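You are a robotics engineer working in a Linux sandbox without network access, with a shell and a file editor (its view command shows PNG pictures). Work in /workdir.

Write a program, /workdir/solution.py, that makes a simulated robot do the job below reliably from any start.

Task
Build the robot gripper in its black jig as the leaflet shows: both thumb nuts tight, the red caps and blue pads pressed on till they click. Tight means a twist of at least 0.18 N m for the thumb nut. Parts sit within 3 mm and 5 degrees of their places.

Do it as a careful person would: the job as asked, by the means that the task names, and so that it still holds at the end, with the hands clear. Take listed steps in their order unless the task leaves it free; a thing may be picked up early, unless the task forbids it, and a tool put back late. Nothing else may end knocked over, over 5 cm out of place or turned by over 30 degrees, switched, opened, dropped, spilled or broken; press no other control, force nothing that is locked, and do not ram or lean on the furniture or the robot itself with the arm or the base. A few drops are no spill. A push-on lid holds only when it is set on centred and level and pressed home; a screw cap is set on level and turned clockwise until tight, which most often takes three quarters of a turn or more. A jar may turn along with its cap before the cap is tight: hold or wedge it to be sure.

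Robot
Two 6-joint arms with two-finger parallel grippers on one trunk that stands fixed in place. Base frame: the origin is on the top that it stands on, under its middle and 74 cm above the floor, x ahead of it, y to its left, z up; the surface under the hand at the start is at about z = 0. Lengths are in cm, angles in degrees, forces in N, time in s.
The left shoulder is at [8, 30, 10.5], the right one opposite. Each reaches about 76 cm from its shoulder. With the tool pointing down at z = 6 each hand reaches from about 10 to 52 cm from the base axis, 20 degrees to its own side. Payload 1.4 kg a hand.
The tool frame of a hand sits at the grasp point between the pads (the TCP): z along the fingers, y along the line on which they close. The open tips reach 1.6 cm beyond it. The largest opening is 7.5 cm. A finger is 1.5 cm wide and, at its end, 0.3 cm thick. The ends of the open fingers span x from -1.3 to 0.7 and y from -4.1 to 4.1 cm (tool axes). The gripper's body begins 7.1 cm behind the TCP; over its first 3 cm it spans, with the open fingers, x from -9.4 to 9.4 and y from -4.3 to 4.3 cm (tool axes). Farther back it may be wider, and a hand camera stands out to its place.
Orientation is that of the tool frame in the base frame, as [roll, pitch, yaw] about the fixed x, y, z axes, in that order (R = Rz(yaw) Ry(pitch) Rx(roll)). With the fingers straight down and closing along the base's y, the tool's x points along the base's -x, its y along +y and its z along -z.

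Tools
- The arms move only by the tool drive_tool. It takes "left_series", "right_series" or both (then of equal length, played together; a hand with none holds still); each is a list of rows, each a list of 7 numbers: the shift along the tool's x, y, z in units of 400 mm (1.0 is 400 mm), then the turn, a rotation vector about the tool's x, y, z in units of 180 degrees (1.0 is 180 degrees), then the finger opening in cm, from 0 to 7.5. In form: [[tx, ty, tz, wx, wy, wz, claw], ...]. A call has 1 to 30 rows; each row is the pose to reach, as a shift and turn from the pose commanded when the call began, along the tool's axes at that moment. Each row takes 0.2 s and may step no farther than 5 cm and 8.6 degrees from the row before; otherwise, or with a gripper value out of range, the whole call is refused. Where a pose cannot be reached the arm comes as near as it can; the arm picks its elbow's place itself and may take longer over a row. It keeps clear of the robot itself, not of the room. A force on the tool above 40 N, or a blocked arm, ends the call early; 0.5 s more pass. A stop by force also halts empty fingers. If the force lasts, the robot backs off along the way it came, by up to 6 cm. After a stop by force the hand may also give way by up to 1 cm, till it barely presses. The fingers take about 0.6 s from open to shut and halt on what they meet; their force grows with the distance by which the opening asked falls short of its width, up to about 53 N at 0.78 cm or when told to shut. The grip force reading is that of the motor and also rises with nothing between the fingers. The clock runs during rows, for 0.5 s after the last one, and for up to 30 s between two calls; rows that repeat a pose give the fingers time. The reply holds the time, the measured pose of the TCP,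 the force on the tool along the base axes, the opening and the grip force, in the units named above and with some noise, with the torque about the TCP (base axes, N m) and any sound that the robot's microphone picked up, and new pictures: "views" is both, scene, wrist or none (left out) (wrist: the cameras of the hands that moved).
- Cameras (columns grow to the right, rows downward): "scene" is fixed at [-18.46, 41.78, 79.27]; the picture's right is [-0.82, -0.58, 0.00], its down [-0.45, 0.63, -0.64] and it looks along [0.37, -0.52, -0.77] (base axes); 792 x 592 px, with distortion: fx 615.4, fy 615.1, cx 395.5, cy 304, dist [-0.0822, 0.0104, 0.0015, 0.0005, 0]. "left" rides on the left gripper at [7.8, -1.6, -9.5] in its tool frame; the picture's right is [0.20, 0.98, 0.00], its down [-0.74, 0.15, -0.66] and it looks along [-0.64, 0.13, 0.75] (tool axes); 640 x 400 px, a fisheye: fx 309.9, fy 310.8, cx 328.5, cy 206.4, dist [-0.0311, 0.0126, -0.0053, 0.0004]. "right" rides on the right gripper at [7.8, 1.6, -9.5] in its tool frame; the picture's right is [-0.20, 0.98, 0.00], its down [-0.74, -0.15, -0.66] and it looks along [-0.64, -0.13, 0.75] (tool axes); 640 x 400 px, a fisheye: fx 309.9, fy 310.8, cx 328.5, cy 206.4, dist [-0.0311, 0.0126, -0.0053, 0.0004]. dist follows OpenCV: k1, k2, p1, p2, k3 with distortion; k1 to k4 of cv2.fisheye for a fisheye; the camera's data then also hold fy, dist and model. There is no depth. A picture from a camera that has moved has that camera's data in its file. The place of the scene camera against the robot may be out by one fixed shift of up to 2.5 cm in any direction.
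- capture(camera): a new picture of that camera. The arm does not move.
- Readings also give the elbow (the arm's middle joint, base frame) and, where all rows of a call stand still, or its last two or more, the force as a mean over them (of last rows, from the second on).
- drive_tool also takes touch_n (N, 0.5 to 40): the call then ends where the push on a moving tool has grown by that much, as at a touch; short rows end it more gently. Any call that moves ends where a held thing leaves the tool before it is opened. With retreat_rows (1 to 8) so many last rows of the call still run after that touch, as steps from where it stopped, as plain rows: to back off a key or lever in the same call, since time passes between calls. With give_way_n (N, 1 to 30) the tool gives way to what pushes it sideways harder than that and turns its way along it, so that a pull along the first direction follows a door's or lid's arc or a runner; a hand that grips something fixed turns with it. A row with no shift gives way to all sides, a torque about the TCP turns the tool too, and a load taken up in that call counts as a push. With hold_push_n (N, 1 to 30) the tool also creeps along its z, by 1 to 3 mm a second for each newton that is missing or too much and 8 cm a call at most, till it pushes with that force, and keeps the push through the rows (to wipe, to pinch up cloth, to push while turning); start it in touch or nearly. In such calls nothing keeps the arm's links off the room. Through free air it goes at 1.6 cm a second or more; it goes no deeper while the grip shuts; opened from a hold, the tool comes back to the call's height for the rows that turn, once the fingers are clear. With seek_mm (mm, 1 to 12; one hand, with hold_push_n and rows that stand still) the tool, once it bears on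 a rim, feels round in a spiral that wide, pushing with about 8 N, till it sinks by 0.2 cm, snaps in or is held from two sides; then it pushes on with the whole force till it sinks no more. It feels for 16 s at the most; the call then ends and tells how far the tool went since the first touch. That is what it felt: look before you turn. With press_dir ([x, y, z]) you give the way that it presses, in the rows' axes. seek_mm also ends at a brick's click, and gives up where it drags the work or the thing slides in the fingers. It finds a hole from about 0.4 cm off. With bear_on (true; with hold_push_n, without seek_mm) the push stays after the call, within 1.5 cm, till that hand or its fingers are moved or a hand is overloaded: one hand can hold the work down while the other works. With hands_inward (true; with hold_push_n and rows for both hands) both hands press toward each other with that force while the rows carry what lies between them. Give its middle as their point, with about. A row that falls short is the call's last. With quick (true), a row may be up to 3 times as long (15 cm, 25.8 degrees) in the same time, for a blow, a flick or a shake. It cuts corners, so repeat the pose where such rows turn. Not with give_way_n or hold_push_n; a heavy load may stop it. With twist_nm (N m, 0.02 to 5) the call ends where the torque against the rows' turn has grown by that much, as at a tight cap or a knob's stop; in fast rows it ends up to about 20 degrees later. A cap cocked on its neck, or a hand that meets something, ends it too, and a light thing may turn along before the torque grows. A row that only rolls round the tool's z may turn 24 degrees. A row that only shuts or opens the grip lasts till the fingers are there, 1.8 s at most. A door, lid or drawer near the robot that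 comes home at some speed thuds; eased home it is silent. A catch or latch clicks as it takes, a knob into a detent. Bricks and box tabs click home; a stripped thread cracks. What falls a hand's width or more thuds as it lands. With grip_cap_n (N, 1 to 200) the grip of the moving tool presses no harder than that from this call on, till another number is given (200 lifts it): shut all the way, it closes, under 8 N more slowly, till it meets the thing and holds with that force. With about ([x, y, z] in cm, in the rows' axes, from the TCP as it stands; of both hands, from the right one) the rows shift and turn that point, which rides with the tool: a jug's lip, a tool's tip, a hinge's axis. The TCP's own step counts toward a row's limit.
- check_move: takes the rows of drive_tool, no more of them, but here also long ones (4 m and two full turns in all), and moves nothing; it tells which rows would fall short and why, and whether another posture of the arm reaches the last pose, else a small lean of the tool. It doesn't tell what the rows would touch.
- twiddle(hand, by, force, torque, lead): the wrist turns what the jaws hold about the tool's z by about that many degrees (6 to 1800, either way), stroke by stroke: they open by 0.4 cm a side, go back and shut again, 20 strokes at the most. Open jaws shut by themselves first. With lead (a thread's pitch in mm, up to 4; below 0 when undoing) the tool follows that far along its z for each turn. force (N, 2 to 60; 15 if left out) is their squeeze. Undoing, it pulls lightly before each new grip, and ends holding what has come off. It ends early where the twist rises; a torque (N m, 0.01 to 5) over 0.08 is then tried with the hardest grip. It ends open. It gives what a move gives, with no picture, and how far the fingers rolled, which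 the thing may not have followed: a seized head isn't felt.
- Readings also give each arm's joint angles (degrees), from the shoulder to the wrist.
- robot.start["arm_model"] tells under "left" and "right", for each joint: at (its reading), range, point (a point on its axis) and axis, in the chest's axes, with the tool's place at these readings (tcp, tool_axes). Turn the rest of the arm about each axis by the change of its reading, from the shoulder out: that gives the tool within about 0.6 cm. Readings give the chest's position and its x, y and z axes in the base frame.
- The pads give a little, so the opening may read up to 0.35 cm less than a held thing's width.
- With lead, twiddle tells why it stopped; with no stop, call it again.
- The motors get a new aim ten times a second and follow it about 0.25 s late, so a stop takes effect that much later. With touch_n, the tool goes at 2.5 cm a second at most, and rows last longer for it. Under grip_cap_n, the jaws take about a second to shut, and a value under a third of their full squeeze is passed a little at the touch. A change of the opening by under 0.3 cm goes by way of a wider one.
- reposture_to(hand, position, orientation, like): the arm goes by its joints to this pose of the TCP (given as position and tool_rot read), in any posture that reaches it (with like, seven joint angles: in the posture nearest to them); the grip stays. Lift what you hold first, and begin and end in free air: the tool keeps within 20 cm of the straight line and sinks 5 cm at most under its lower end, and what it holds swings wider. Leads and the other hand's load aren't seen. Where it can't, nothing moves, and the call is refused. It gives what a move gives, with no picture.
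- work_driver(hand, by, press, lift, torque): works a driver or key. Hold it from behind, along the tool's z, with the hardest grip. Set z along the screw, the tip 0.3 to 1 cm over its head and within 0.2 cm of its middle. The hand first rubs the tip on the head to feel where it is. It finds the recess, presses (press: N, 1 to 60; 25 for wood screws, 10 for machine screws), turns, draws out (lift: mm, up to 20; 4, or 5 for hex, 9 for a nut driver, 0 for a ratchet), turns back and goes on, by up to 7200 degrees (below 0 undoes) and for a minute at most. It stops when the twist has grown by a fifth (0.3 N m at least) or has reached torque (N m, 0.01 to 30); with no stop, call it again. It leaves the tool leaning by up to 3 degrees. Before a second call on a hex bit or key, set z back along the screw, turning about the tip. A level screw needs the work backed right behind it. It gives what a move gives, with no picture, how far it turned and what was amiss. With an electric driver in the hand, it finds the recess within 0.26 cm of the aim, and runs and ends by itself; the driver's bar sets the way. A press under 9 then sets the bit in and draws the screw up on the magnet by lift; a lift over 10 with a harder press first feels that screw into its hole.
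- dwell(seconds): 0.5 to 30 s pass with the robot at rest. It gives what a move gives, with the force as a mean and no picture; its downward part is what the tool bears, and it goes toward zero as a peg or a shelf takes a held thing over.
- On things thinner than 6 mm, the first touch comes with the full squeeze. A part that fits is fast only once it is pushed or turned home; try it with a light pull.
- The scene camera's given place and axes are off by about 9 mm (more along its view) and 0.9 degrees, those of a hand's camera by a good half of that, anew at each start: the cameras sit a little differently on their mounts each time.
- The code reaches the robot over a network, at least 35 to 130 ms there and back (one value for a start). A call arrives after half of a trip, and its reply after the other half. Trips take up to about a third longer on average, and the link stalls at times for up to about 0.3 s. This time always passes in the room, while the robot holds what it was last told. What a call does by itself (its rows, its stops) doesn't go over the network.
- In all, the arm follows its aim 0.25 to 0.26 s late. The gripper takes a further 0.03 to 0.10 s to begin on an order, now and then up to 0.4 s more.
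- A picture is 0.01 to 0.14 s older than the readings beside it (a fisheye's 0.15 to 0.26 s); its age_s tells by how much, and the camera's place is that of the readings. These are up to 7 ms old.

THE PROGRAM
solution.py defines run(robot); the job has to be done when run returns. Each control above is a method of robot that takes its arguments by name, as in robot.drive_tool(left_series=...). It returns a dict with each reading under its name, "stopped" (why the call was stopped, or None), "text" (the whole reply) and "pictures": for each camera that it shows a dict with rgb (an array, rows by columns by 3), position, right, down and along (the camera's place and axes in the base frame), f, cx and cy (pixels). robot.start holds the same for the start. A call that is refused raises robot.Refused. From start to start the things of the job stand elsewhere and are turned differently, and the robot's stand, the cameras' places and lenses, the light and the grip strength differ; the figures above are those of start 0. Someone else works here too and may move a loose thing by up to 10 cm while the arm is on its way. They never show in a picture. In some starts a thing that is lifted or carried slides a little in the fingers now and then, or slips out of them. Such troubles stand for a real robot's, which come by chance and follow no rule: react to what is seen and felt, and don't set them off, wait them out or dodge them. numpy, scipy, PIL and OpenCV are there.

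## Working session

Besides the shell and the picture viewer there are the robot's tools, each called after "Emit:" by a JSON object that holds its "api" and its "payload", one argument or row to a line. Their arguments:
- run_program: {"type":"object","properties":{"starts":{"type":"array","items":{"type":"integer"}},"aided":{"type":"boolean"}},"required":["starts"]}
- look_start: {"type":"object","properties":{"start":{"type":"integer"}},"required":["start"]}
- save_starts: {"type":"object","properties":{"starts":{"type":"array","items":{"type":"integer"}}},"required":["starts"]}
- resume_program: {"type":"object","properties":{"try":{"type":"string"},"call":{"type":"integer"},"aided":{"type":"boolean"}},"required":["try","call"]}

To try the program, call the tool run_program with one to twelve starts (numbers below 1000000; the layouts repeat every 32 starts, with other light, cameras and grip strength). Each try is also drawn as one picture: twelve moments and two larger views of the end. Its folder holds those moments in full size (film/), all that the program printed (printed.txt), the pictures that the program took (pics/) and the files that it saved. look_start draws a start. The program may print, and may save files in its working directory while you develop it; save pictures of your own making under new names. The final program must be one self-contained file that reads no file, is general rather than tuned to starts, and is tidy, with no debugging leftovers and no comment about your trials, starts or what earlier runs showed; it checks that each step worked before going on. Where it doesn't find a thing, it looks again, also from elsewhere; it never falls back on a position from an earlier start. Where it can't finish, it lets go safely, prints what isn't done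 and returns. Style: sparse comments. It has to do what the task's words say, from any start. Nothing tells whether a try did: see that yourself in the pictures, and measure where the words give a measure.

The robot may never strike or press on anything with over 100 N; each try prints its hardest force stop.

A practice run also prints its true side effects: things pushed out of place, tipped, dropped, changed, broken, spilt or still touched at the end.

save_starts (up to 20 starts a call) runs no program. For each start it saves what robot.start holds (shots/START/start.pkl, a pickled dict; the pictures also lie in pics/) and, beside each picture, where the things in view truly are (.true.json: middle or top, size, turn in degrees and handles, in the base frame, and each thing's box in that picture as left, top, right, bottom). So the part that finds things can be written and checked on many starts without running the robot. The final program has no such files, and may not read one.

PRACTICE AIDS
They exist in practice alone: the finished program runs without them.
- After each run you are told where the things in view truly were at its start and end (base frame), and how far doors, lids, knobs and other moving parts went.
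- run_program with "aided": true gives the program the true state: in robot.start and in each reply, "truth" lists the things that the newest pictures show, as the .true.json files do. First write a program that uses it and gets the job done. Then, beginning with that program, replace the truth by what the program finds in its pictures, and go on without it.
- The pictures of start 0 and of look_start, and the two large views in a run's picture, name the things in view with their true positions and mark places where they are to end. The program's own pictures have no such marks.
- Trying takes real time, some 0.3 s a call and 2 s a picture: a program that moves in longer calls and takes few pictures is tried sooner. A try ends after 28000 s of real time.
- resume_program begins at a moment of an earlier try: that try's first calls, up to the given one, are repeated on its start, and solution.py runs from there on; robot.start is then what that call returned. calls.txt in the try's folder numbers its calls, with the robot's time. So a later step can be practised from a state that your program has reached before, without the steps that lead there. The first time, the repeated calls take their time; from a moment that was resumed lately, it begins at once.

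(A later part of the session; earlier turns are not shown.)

View /workdir/v/c.png

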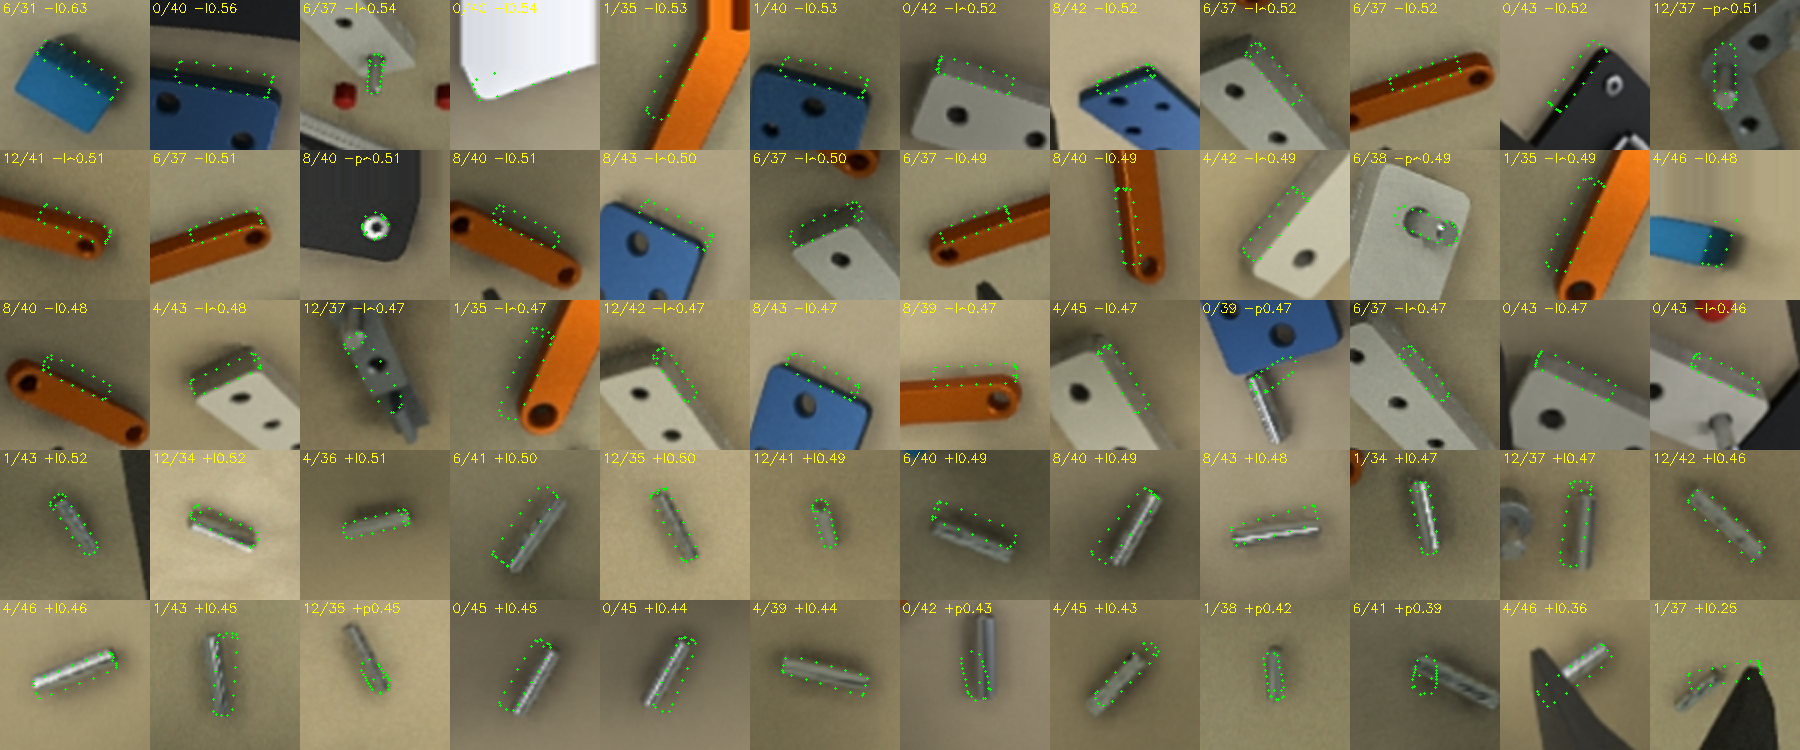

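```bash
cd /workdir && ls && cmp solution.py final_a.py; wc -l src/* final_a.py
```

```text
ba.py
cal1.py
calls.py
dev.py
devsrc
dry.py
exp
fake.py
final.py
final_a.py
geom.py
geom_old.py
jigba.py
jigba2.py
jigba3.py
jigfit.pkl
jigobs.pkl
jigposes.pkl
jigs.pkl
kinfit.py
kinfit2.py
look.py
m_grip.py
m_jig.py
m_parts.py
mk.sh
mkfinal.sh
mm.py
mont.py
pics
prep.py
resume.txt
rp.py
runs
sf.py
shots
solution.py
src
src_bak1
src_bak2
src_bak3
src_bak4
src_bak5
src_bak6
start0
sub.py
summ.py
t1.py
t_13.py
t_cls.py
t_comb.py
t_comb2.py
t_det.py
t_dev.py
t_fake.py
t_far.py
t_held.py
t_jig.py
t_l10.py
t_land.py
t_land2.py
t_lean.py
t_none.py
t_oor.py
t_oor2.py
t_orc.py
t_orc2.py
t_orc3.py
t_per.py
t_per2.py
t_per3.py
t_pin.py
t_plan.py
t_push.py
t_rough.py
t_seat.py
t_see.py
t_sight.py
t_sph.py
t_stop.py
t_tr.py
t_under.py
t_why.py
v
views.pkl
     5 src/0_head.txt
   123 src/a_geom.py
    63 src/b_cam.py
   253 src/c_edges.py
   123 src/d_models.py
   119 src/e_calib.py
   340 src/f_arms.py
   290 src/g_find.py
   149 src/h_scout.py
   125 src/i_grasp.py
   291 src/j_handle.py
   252 src/k_build.py
    11 src/z_run.py
  2052 final_a.py
  4196 total
```

```bash
cd /workdir && cat src/0_head.txt src/a_geom.py src/d_models.py
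```

```text
"""Builds the gripper kit in its jig, in the leaflet's order.

Parts are found by fitting their outlines to the hand cameras' pictures. The arms are calibrated on
the jig, and every pick and every insertion is aimed anew from a close look.
"""
from contextlib import suppress
from functools import lru_cache
from itertools import product

import cv2
import numpy as np
from scipy import ndimage
from scipy.spatial import ConvexHull
from scipy.spatial.distance import cdist
from scipy.spatial.transform import Rotation

rad, deg, norm = np.radians, np.degrees, np.linalg.norm


# ---------------------------------------------------------------- poses (cm, degrees)

def shift(x=0.0, y=0.0, z=0.0):
    T = np.eye(4)
    T[:3, 3] = x, y, z
    return T


def turn(axis, angle):
    c, s = np.cos(rad(angle)), np.sin(rad(angle))
    i, j = (axis + 1) % 3, (axis + 2) % 3
    T = np.eye(4)
    T[i, i], T[i, j], T[j, i], T[j, j] = c, -s, s, c
    return T


def flat(x, y, yaw=0.0, z=0.0):
    return shift(x, y, z) @ turn(2, yaw)


def inv(T):
    out = np.eye(4)
    out[:3, :3] = T[:3, :3].T
    out[:3, 3] = -T[:3, :3].T @ T[:3, 3]
    return out


def apply(T, points):
    return np.asarray(points, float) @ T[:3, :3].T + T[:3, 3]


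def from_vec(v):
    T = np.eye(4)
    T[:3, :3] = cv2.Rodrigues(rad(np.asarray(v[3:6], float)))[0]
    T[:3, 3] = v[:3]
    return T


def to_vec(T):
    return np.r_[T[:3, 3], Rotation.from_matrix(T[:3, :3]).as_rotvec(degrees=True)]


def yaw_of(T):
    return deg(np.arctan2(T[1, 0], T[0, 0]))


def tilt_of(T):
    return deg(np.arccos(min(1.0, abs(T[2, 2]))))


def wrap(angle, period=360.0):
    return (angle + period / 2) % period - period / 2


def heading(angle):
    return np.array([np.cos(rad(angle)), np.sin(rad(angle))])


DOWN = turn(1, 180)


def tool_pose(p, yaw, pitch=0.0, roll=0.0):
    """Fingers down; the camera looks towards `yaw`, and `pitch` swings the fingers that way."""
    return shift(*p) @ turn(2, yaw) @ turn(0, roll) @ turn(1, -pitch) @ DOWN


# ---------------------------------------------------------------- arm kinematics

UPPER, FORE, WRIST, HAND = 26.4, (24.5, 6.0), 7.4, (4.4, 0.0, 16.63)


class Chain:
    """One arm's links. Joints: azimuth, shoulder, elbow, wrist pitch, wrist lean, roll."""

    def __init__(self, side):
        self.base = np.array([6.0, 30.0 * side, 10.5])
        swing = sorted((148.0 * side, -173.0 * side))
        self.low = np.array([swing[0], -88, 2, -88, -88, -118.0])
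        self.high = np.array([swing[1], 118, 175, 88, 88, 118.0])

    def frames(self, q):
        f1 = shift(*self.base) @ turn(2, q[0])
        f2 = f1 @ shift(2) @ turn(1, q[1])
        f3 = f2 @ shift(z=UPPER) @ turn(1, q[2] - 90)
        f4 = f3 @ shift(FORE[0], 0, FORE[1]) @ turn(1, q[3] - 90)
        f5 = f4 @ shift(z=-WRIST) @ turn(0, q[4])
        f6 = f5 @ turn(2, q[5])
        return np.array([f1, f2, f3, f4, f5, f6, f6 @ DOWN @ shift(*HAND)])

    def fk(self, q):
        return self.frames(q)[-1]

    def ik(self, T):
        p = T[:3, 3] - T[:3, :3] @ HAND - self.base
        azimuth = deg(np.arctan2(p[1], p[0]))
        R = turn(2, -azimuth) @ T @ DOWN
        pitch = np.arctan2(R[0, 2], R[2, 2])
        lean, roll = -np.arcsin(np.clip(R[1, 2], -1, 1)), np.arctan2(R[1, 0], R[1, 1])
        r, z = np.hypot(p[0], p[1]) - 2 + WRIST * np.sin(pitch), p[2] + WRIST * np.cos(pitch)
        fore, d = np.hypot(*FORE), np.hypot(r, z)
        if not 5 < d < UPPER + fore:
            return None
        shoulder = np.arctan2(r, z) - np.arccos((UPPER ** 2 + d * d - fore ** 2) / (2 * UPPER * d))
        elbow = np.pi - np.arccos((UPPER ** 2 + fore ** 2 - d * d) / (2 * UPPER * fore)) + np.arctan2(FORE[1], FORE[0])
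        return np.r_[azimuth, deg([shoulder, elbow, pitch + np.pi - shoulder - elbow, lean, roll])]

    def slack(self, q):
        """Degrees left to the nearest joint limit or to a stretched elbow."""
        return -90.0 if q is None else min((q - self.low).min(), (self.high - q).min(), q[2] - 26)


# ---------------------------------------------------------------- the kit

PALM_Y, KNUCKLE, POSTS = -5.66, (3.735, 1.69), ((0.0, 0.0), (3.105, -1.2))
HOLES, STUD, PEGS = ((1.6, 1.505), (4.705, 0.305)), (2.92, -1.385), ((1.553, -0.6), (0.0, 2.78))
PITCH, BLADE_Y = 3.6, 6.04


def both(points):
    return [(m * x, y) for x, y in points for m in (1, -1)]


def jig_shape():
    s = Shape(0.3).prism(rounded(-9.477, 9.477, -10.722, 10.722, 0.66), -0.83, 0, kind=DARK, crease=False)
    for m in (1, -1):
        s.mark(rounded(m * 3.734 - 0.851, m * 3.734 + 0.851, 2.52, 9.4, 0.31), 0, LINE)
        s.mark(stadium((m * 3.738, 1.682), (m * 6.846, 0.495), 0.947), 0, LINE)
        bar = (5.921, 0.35), (5.986, 0.6), (6.28, 0.6)
        s.hull([(m * x, PALM_Y + y, z) for y in (-2.55, 2.55) for x, z in bar], BRIGHT, False)
        for k in (1, -1):
            bar = (2.594, 0.35), (2.765, 0.6), (2.973, 0.6)
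            s.hull([(m * x, PALM_Y + k * y, z) for x in (3.61, 5.865) for y, z in bar], BRIGHT, False)
            s.mark(arc((m * 8.322, k * 9.57), 0.458, n=12), 0.27, BRIGHT)
    for peg in both(np.add(PEGS, KNUCKLE)):
        s.mark(arc(peg, 0.29, n=10), 0.605, BRIGHT)
    s.mark(np.array([(-1.2, -8.3), (-1.2, -9.043), (1.2, -9.043), (1.2, -8.3)]), 0, LINE, False)
    return s.done()


def palm_shape():
    outline = rounded(-5.785, 5.785, -2.487, 2.487, 0.49)
    s = Shape().prism(outline, 0, 1.39, drawn=False).mark(outline, 1.39)
    s.prism(rounded(-1.56, 1.56, -2.49, -1.755, 0), 1.39, 2.38)
    s.prism(rounded(-0.9, 0.9, -3.3, -2.49, 0), 0.1, 2.0, drawn=False)
    for hole in both(HOLES):
        s.mark(arc(hole, 0.497), 1.39)
    for stud in both([STUD]):
        s.post(stud, 0.61, 1.39, 2.43).post(stud, 0.296, 2.43, 4.0)
    return s.done()


def finger_shape(m):
    posts = np.multiply(POSTS, (m, 1))
    s = Shape().prism(stadium(*posts, 0.895), 0.03, 1.34).prism(rounded(-0.8, 0.8, 0, 4.28, 0), 0.03, 1.34)
    s.prism(rounded(-0.8, 0.8, 4.28, 7.6, 0), 0.03, 0.55).prism(rounded(-0.24, 0.24, 5.03, 7.05, 0), 0.55, 1.84)
    for post, peg in zip(posts, np.multiply(PEGS, (m, 1))):
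        s.post(post, 0.393, 1.34, 3.27, 0.08).mark(arc(peg, 0.352), 1.34)
    return s.done()


def cover_shape():
    s = Shape().prism(rounded(-5.78, 5.78, -2.485, 2.485, 0.51), 0.05, 0.76, crease=False)
    for hole, r in zip(both([*HOLES, STUD]), (0.46, 0.46, 0.46, 0.46, 0.365, 0.365)):
        s.mark(arc(hole, r), 0.76)
    return s.done()


def link_shape():
    s = Shape().prism(stadium((0, -3.115), (0, 3.115), 0.777), 0.08, 0.9, crease=False)
    return s.mark(arc((0, 3.112), 0.465), 0.9).mark(arc((0, -3.112), 0.465), 0.9).done()


def rack_shape():
    outline = rounded(-6.99, 6.99, -1.795, 1.795, 0.48)
    s = Shape().prism(outline, 0, 1.6, drawn=False).mark(outline, 1.6)
    for k in range(4):
        s.mark(arc(((k - 1.5) * PITCH, 0), 0.555), 1.6)
    return s.done()


def leaflet_shape(half=21.0):
    s = Shape(1.0).hull([(x, y, z) for x in (-half, half) for y, z in ((0, 0), (15, 26), (20, 0))], drawn=False)
    s.prism(rounded(-half, half, -1, 0, 0), 0, 0.8, drawn=False)
    face = turn(0, 60)
    s.mark(rounded(-half, half, 0, 30, 0), 0.05, plane=face)
    s.mark(rounded(10.78, 19.56, 1.54, 11.6, 0), 0.05, DARK, plane=face)
    for left in (-19.6, 18.8), (-9.5, 17.5), (0.5, 17.6), (10.6, 17.7), (-19.6, 4.3), (-9.5, 4.1), (0.5, 5.7):
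        s.mark(np.add(left, [(0, 0), (5.9, -1.85), (9, 2.8), (3.1, 4.65)]), 0.05, DARK, plane=face)
    return s.done()


@lru_cache(None)
def jaw_shape(opening):
    s = Shape()
    rings = ((0.6, -0.6), (0, 0.27), 1.31), ((0.6, -2.91), (0.07, 0.755), -1.35), ((0.63, -6.75), (0.35, 2.46), -5.5)
    for m in (1, -1):
        tip, neck, root = ([(x, m * (opening / 2 + y), z) for x in xs for y in ys] for xs, ys, z in rings)
        s.hull(tip + neck, DARK, False).hull(neck + root, DARK, False)
    half = max(4.4, opening / 2 + 3)
    return s.prism(rounded(-11, 0.9, -half, half, 0), -10, -5.3, drawn=False).done()


SHAPES = {
    "jig": jig_shape(), "palm": palm_shape(), "right finger": finger_shape(1), "left finger": finger_shape(-1),
    "cover": cover_shape(), "link": link_shape(), "rack": rack_shape(), "leaflet": leaflet_shape(),
    "pin": Shape().post((0, 0), 0.385, 0, 3.28, 0.08).mark(arc((0, 0), 0.32, n=14), 3.28).done(),
    "pad": Shape().prism(rounded(-0.752, 0.752, -1.502, 1.502, 0.19), 0.08, 1.86, crease=False)
                  .mark(rounded(-0.26, 0.26, -1.01, 1.01, 0), 0, plane=DOWN).done(),
    "cap": Shape().post((0, 0), 0.735, 0.08, 1.22, crease=False).mark(arc((0, 0), 0.4), 0, plane=DOWN).done(),
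    "nut": Shape().post((0, 0), 1.26, 0.56, 1.48, crease=False).post((0, 0), 0.7, 0, 0.56, drawn=False)
                  .mark(arc((0, 0), 0.33), 1.48).mark(arc((0, 0), 0.33), 0, plane=DOWN)
                  .mark(arc((0, 0), 0.73), 0, plane=DOWN).done(),
}

# Other ways in which a dropped part comes to rest: its turns about z and then y, the height of its middle,
# and how far the hand must tip it back for it to fall a quarter turn nearer upright.
TUMBLES = {"lying pin": (0, 90, 0.4, 85), "lying palm": (-90, 90, 2.487, 65),
           "lying left finger": (0, 90, 0.87, 55), "lying right finger": (180, 90, 0.87, 55),
           "lying nut": (0, 90, 1.26, 70), "upturned nut": (0, 180, 0.76, 80),
           "lying pad": (0, 90, 0.75, 70), "upturned pad": (0, 180, 1.03, 70),
           "lying cap": (0, 90, 0.75, 70), "upturned cap": (0, 180, 0.75, 70)}
PART = {**{kind: kind for kind in SHAPES}, **{kind: kind.split(" ", 1)[1] for kind in TUMBLES}}


def rest_pose(kind):
    if kind not in TUMBLES:
        return np.eye(4)
    yaw, angle, height, _ = TUMBLES[kind]
    return shift(z=height) @ turn(1, angle) @ turn(2, yaw) @ shift(z=-SHAPES[PART[kind]].centre[2])


SHAPES.update({kind: SHAPES[PART[kind]].posed(rest_pose(kind)) for kind in TUMBLES})
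```

```bash
cd /workdir && cat src/b_cam.py src/c_edges.py
```

```text
# ---------------------------------------------------------------- cameras

class Lens:
    def __init__(self, picture):
        self.f = np.array([picture["f"], picture["fy"]])
        self.c = np.array([picture["cx"], picture["cy"]])
        self.k = np.asarray(picture["dist"], float)
        self.fisheye = picture["model"] == "fisheye"
        self.size = picture["rgb"].shape[1::-1]

    def project(self, p):
        x, y, z = p[..., 0], p[..., 1], p[..., 2]
        k = self.k
        if self.fisheye:
            r = np.hypot(x, y) + 1e-9
            t = np.minimum(np.arctan2(r, z), 1.6)
            s = t * t
            g = t * (1 + s * (k[0] + s * (k[1] + s * (k[2] + s * k[3])))) / r
            return np.stack([x * g, y * g], -1) * self.f + self.c
        z = np.maximum(z, 1e-3)
        x, y = x / z, y / z
        s = np.minimum(x * x + y * y, 1.5)
        g = 1 + s * (k[0] + s * (k[1] + s * k[4]))
        return np.stack([x * g + 2 * k[2] * x * y + k[3] * (s + 2 * x * x),
                         y * g + 2 * k[3] * x * y + k[2] * (s + 2 * y * y)], -1) * self.f + self.c

    def shows(self, uv, margin=4):
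        ok = (uv > margin).all(-1) & (uv < np.array(self.size) - 1 - margin).all(-1)
        return ok & (norm(uv - self.c, axis=-1) < 312 - margin) if self.fisheye else ok

    def rays(self, pixels):
        pixels = np.asarray(pixels, float)
        K = np.array([[self.f[0], 0, self.c[0]], [0, self.f[1], self.c[1]], [0, 0, 1]])
        undo = cv2.fisheye.undistortPoints if self.fisheye else cv2.undistortPoints
        xy = undo(pixels.reshape(-1, 1, 2), K, self.k).reshape(pixels.shape)
        d = np.concatenate([xy, np.ones_like(xy[..., :1])], -1)
        return d / norm(d, axis=-1, keepdims=True)


def camera_pose(position, right, along):
    T = shift(*position)
    T[:3, :3] = Rotation.from_matrix(np.array([right, np.cross(along, right), along], float).T).as_matrix()
    return T


def camera_mount(side):
    return camera_pose((7.8, -1.6 * side, -9.4), (0.2028 * side, 0.9792, 0), (-0.6433, 0.1333 * side, 0.7539))


def read_pose(reply, hand):
    T = shift(*reply[hand + "_position"])
    T[:3, :3] = Rotation.from_euler("xyz", reply[hand + "_tool_rot"], degrees=True).as_matrix()
    return T


def sample(image, pixels):
    p = pixels.reshape(-1, 2).astype(np.float32)
    n = len(p)
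    p = np.vstack([p, np.zeros((-n % 512, 2), np.float32)]).reshape(-1, 512, 2)
    out = cv2.remap(image, p, None, cv2.INTER_LINEAR, borderMode=cv2.BORDER_REPLICATE)
    return out.reshape(-1, *image.shape[2:])[:n].reshape(pixels.shape[:-1] + image.shape[2:])


# ---------------------------------------------------------------- shapes and their outlines

PAD = 64
ANY, DARK, BRIGHT, LINE = 0, 1, -1, 2   # what lies inside an edge; LINE is a thin bright mark


def arc(centre, r, a0=0.0, a1=360.0, n=20):
    return np.asarray(centre) + r * heading(np.linspace(a0, a1, n, endpoint=a1 - a0 < 360)).T


def rounded(x0, x1, y0, y1, r):
    corners = (x1 - r, y1 - r), (x0 + r, y1 - r), (x0 + r, y0 + r), (x1 - r, y0 + r)
    return np.vstack([arc(c, r, 90 * i, 90 * i + 90, 5 if r else 1) for i, c in enumerate(corners)])


def stadium(a, b, r):
    way = deg(np.arctan2(b[1] - a[1], b[0] - a[0]))
    return np.vstack([arc(b, r, way - 90, way + 90, 11), arc(a, r, way + 90, way + 270, 11)])


def lifted(outline, z):
    return np.c_[outline, np.full(len(outline), float(z))]


class Shape:
    """Convex solids and surface marks, with points sampled along their edges."""

    def __init__(self, step=0.2):
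        self.step = step
        self.solids, self.corners, self.rows = [], [], []

    def edge(self, a, b, na, nb, kind, crease):
        length = norm(b - a)
        n = max(1, int(length / self.step + 0.37))
        for t in (np.arange(n) + 0.5) / n:
            self.rows.append([*(a + t * (b - a)), *((b - a) / length), *na, *nb,
                              kind, crease, length / n / 0.2, len(self.solids)])

    def hull(self, points, kind=ANY, crease=True, drawn=True):
        hull = ConvexHull(points)
        p, normals = hull.points, hull.equations[:, :3]
        edges = {}
        for i, face in enumerate(hull.simplices):
            for k, j in enumerate(hull.neighbors[i]):
                if i < j and normals[i] @ normals[j] < 0.9999:
                    edges[tuple(sorted(np.delete(face, k)))] = normals[i], normals[j]
        for (a, b), (na, nb) in sorted(edges.items()) if drawn else ():
            self.edge(p[a], p[b], na, nb, kind, crease and na @ nb < 0.5)
        self.solids.append(np.unique(hull.equations.round(5), axis=0))
        self.corners.append(p[hull.vertices])
        return self

    def prism(self, outline, z0, z1, **how):
        return self.hull(np.vstack([lifted(outline, z0), lifted(outline, z1)]), **how)

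    def post(self, centre, r, z0, z1, taper=0.0, **how):
        rings = [lifted(arc(centre, r), z0), lifted(arc(centre, r), z1 - taper)]
        return self.hull(np.vstack(rings + [lifted(arc(centre, r - taper), z1)] * (taper > 0)), **how)

    def mark(self, outline, z, kind=ANY, closed=True, plane=np.eye(4)):
        p, up = apply(plane, lifted(outline, z)), plane[:3, 2]
        for a, b in zip(p, np.roll(p, -1, 0)) if closed else zip(p, p[1:]):
            self.edge(a, b, np.cross(b - a, up) / norm(b - a), up, kind, 2)
        return self

    def done(self):
        r = np.array(self.rows).reshape(-1, 16)
        keep = np.ones(len(r), bool)
        for i, planes in enumerate(self.solids):
            for a, b in ((r[:, 6:9], r[:, 9:12]), (r[:, 9:12], r[:, 6:9])):
                inside = ((r[:, :3] + 0.06 * a - 0.03 * b) @ planes[:, :3].T + planes[:, 3] < 0).all(1)
                keep &= ~inside | (r[:, 15] == i) | (r[:, 13] == 2)
        r = r[keep]
        self.p, self.t, self.na, self.nb = r[:, :3], r[:, 3:6], r[:, 6:9], r[:, 9:12]
        self.kind, self.crease, self.weight = r[:, 12], r[:, 13], r[:, 14]
        self.planes = np.vstack(self.solids)
        self.starts = np.cumsum([0] + [len(s) for s in self.solids[:-1]])
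        self.points = np.vstack(self.corners)
        self.centre = (self.points.min(0) + self.points.max(0)) / 2
        self.radius = norm(self.points - self.centre, axis=1).max()
        self.small = self.radius < 3
        return self

    def posed(self, T):
        s, R = Shape(self.step), T[:3, :3]
        s.rows = [[*apply(T, r[:3]), *R @ r[3:6], *R @ r[6:9], *R @ r[9:12], *r[12:]] for r in self.rows]
        s.solids, s.corners = [planes @ inv(T) for planes in self.solids], [apply(T, c) for c in self.corners]
        return s.done()

    def distance(self, points):
        """A lower bound of each point's distance from the shape; below zero inside it."""
        return np.maximum.reduceat(points @ self.planes[:, :3].T + self.planes[:, 3], self.starts, 1).min(1)

    def hides(self, eye, points, grow=-0.02):
        """Which of the points this shape hides from the eye (both in its own frame)."""
        at_eye = self.planes[:, :3] @ eye + self.planes[:, 3] - grow
        at_point = points @ self.planes[:, :3].T + self.planes[:, 3] - grow
        cross = at_eye / (at_eye - at_point + 1e-12)
        enter = np.where(at_eye > 0, np.where(at_point > 0, 2.0, cross), 0.0)
        leave = np.where((at_eye <= 0) & (at_point > 0), cross, 1.0)
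        return (np.maximum.reduceat(enter, self.starts, 1) < np.minimum.reduceat(leave, self.starts, 1)).any(1)


class Picture:
    def __init__(self, picture):
        self.rgb = picture["rgb"]
        self.lens = Lens(picture)
        self.given = camera_pose(picture["position"], picture["right"], picture["along"])
        mix = np.array([[0.33, 0.45, 0.22], [0.9, -0.9, 0.0], [0.45, 0.45, -0.9]], np.float32)
        self.colour = cv2.transform(cv2.GaussianBlur(self.rgb.astype(np.float32), (0, 0), 0.6), mix)
        self.maps = None

    def edge_maps(self):
        """How much of an edge each pixel lies on or beside, for twelve directions."""
        if self.maps is None:
            scale = np.sqrt(self.colour[..., :1] / 100 + 0.2) * 8
            gx, gy = (cv2.Sobel(self.colour, -1, *d) / scale for d in ((1, 0), (0, 1)))
            xx, xy, yy = (cv2.GaussianBlur((a * b).sum(2), (0, 0), 0.8) for a, b in ((gx, gx), (gx, gy), (gy, gy)))
            strength = np.maximum(((xx - yy) ** 2 + 4 * xy ** 2) ** 0.25 - 1.5, 0)
            strength /= strength + 4
            double = np.arctan2(2 * xy, xx - yy)
            self.maps = np.zeros((12, strength.shape[0] + 2 * PAD, strength.shape[1] + 2 * PAD), np.float32)
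            for k in range(12):
                m = strength * np.maximum(np.cos(double - np.float32(k * np.pi / 6)), 0) ** 2
                self.maps[k, PAD:-PAD, PAD:-PAD] = cv2.GaussianBlur(cv2.dilate(m, np.ones((2, 2))), (0, 0), 1.0)
        return self.maps


class Trace:
    """The edges of a shape that a picture should show, and the picture's edges near them.

    `pose` and the poses of the `blockers` (shape, pose, margin) are in the camera's frame.
    """

    def __init__(self, picture, shape, pose, blockers=(), every=1):
        self.picture = picture
        eye = inv(pose)[:3, 3]
        sight = eye - shape.p
        fa, fb = (shape.na * sight).sum(1), (shape.nb * sight).sum(1)
        rim = (fa * fb < 0) & (shape.crease < 2)
        drawn = rim | (shape.crease == 1) & (fa > 0) & (fb > 0) | (shape.crease == 2) & (fb > 0)
        i = np.flatnonzero(drawn)[::every]
        self.whole = shape.weight[i].sum()
        i = i[picture.lens.shows(picture.lens.project(apply(pose, shape.p[i])))]
        i = i[~shape.hides(eye, shape.p[i])]
        for other, place, margin in blockers:
            back = inv(place)
            i = i[~other.hides(back[:3, 3], apply(back @ pose, shape.p[i]), margin)]
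        self.index, self.p, self.weight, self.rim = i, shape.p[i], shape.weight[i], rim[i]
        mark = shape.crease[i] == 2
        self.kind = np.where(self.rim | mark, shape.kind[i], ANY)
        self.uv = self.pixels(pose)
        along = picture.lens.project(apply(pose, self.p + 0.01 * shape.t[i])) - self.uv
        self.along = along / (norm(along, axis=1, keepdims=True) + 1e-9)
        self.normal = self.along[:, ::-1] * (1, -1)
        out = shape.na[i] + shape.nb[i] * ~mark[:, None]
        out = picture.lens.project(apply(pose, self.p + 0.01 * out)) - self.uv
        self.normal *= np.where((out * self.normal).sum(1) < 0, -1, 1)[:, None]
        self.ways = np.round(np.arctan2(self.normal[:, 1], self.normal[:, 0]) * 12 / np.pi).astype(int) % 12
        self.weight = self.weight * np.clip(norm(along, axis=1) * 100 * norm(sight[i], axis=1)
                                            / picture.lens.f[0], 0, 1)

    def pixels(self, pose):
        return self.picture.lens.project(apply(pose, self.p))

    def slide(self, reach):
        """The shift in the picture that lays the outline best on edges, and its score."""
        maps = self.picture.edge_maps()
        total = np.zeros((2 * reach + 1, 2 * reach + 1), np.float32)
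        for k, (u, v), w in zip(self.ways, np.round(self.uv + 0.5).astype(int) + PAD, self.weight.astype(np.float32)):
            total += w * maps[k, v - reach:v + reach + 1, u - reach:u + reach + 1]
        v, u = np.unravel_index(total.argmax(), total.shape)
        return np.array([u - reach, v - reach], float), total[v, u] / (self.weight.sum() + 1)

    def scores(self, uv):
        """How well the outline lies on edges for each set of pixels."""
        u, v = np.moveaxis(np.clip(np.round(uv + 0.5), -PAD, self.picture.lens.size).astype(int) + PAD, -1, 0)
        return self.picture.edge_maps()[self.ways, v, u] @ self.weight / (self.weight.sum() + 1)

    def profile(self, reach):
        """Edge strength at whole pixels along each normal."""
        s = np.arange(-reach - 2, reach + 3)
        at = self.uv[:, None] + s[:, None] * self.normal[:, None]
        c = sum(sample(self.picture.colour, at + k * self.along[:, None]) for k in (-1.2, 0, 1.2)) / 3
        slope = (c[:, 3:-1] - c[:, 1:-3]) / 2
        light = c[..., 0]
        ridge = light[:, 2:-2] - np.maximum(light[:, :-4], light[:, 4:]) / 2 - (light[:, :-4] + light[:, 4:]) / 4
        kind = self.kind[:, None]
        strength = np.where(kind == ANY, norm(slope, axis=2), np.where(kind == LINE, ridge, slope[..., 0] * kind))
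        return strength, np.sqrt(light[:, 2:-2] / 100 + 0.2)

    def search(self, reach):
        strength, scale = self.profile(reach + 1)
        a, b, c = strength[:, :-2], strength[:, 1:-1], strength[:, 2:]
        peak = np.where((b > a) & (b >= c), b / scale[:, 1:-1], 0)
        place = np.arange(-reach, reach + 1) + 0.5 * (a - c) / np.minimum(a - 2 * b + c, -1e-6)
        best = np.argsort(-peak, axis=1)[:, :4]
        self.offsets = np.clip(np.take_along_axis(place, best, 1), -reach - 1, reach + 1)
        peak = np.maximum(np.take_along_axis(peak, best, 1) - 1.5, 0)
        self.strengths = peak / (peak + 5) * np.sqrt(peak / (peak[:, :1] + 1e-6))
        return self

    def moved(self, pose):
        return ((self.pixels(pose) - self.uv) * self.normal).sum(1)

    def match(self, moved, spread):
        """Each point's distance to its likely edge, and how likely that edge is."""
        gap = self.offsets - moved[:, None]
        like = self.strengths * np.exp(-0.5 * (gap / spread) ** 2)
        total = like.sum(1)
        return (like * gap).sum(1) / (total + 1e-9), total / (total + 0.15)

    def support(self, pose):
        """The share of the outline in view that lies on an edge of the picture."""
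        return float(self.weight @ self.match(self.moved(pose), 0.8)[1] / (self.weight.sum() + 1e-9))


class Fit:
    """A shape's pose in a camera's frame, refined on the picture's edges.

    `prior` and `info` are inverse covariances of a small move in the shape's own frame.
    """

    def __init__(self, picture, shape, pose, prior, blockers=(), reaches=(6, 3), mean=None):
        mean = pose if mean is None else mean
        steps = np.diag([0.01, 0.01, 0.01, 0.1, 0.1, 0.1])
        self.info, self.support, self.seen, self.pose = np.zeros((6, 6)), 0.0, 0.0, pose
        for reach in reaches:
            trace = Trace(picture, shape, pose, blockers)
            self.whole = trace.whole + 1e-9
            if len(trace.p) < 6:
                return
            trace.search(reach)
            J = np.stack([trace.moved(pose @ from_vec(d)) / d.sum() for d in steps], 1)
            for spread in np.geomspace(reach / 2, max(0.7, reach / 6), 6):
                gap, trust = trace.match(trace.moved(pose), spread)
                w = trace.weight * trust * 0.5 / max(1.0, spread)
                self.info = J.T @ (J * w[:, None])
                pull = J.T @ (w * gap) - prior @ to_vec(inv(mean) @ pose)
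                pose = pose @ from_vec(np.linalg.solve(self.info + prior, pull))
        self.pose, self.support, self.seen = pose, trace.support(pose), trace.weight.sum()


def sure(*sigmas):
    return np.diag(1 / np.square(np.array(sigmas, float)))


def panned(picture, pose, uv, step):
    """The pose after a turn about the camera that moves pixel uv by step."""
    a, b = picture.lens.rays([uv, uv + step])
    return from_vec(np.r_[0, 0, 0, deg(np.cross(a, b))]) @ pose
```

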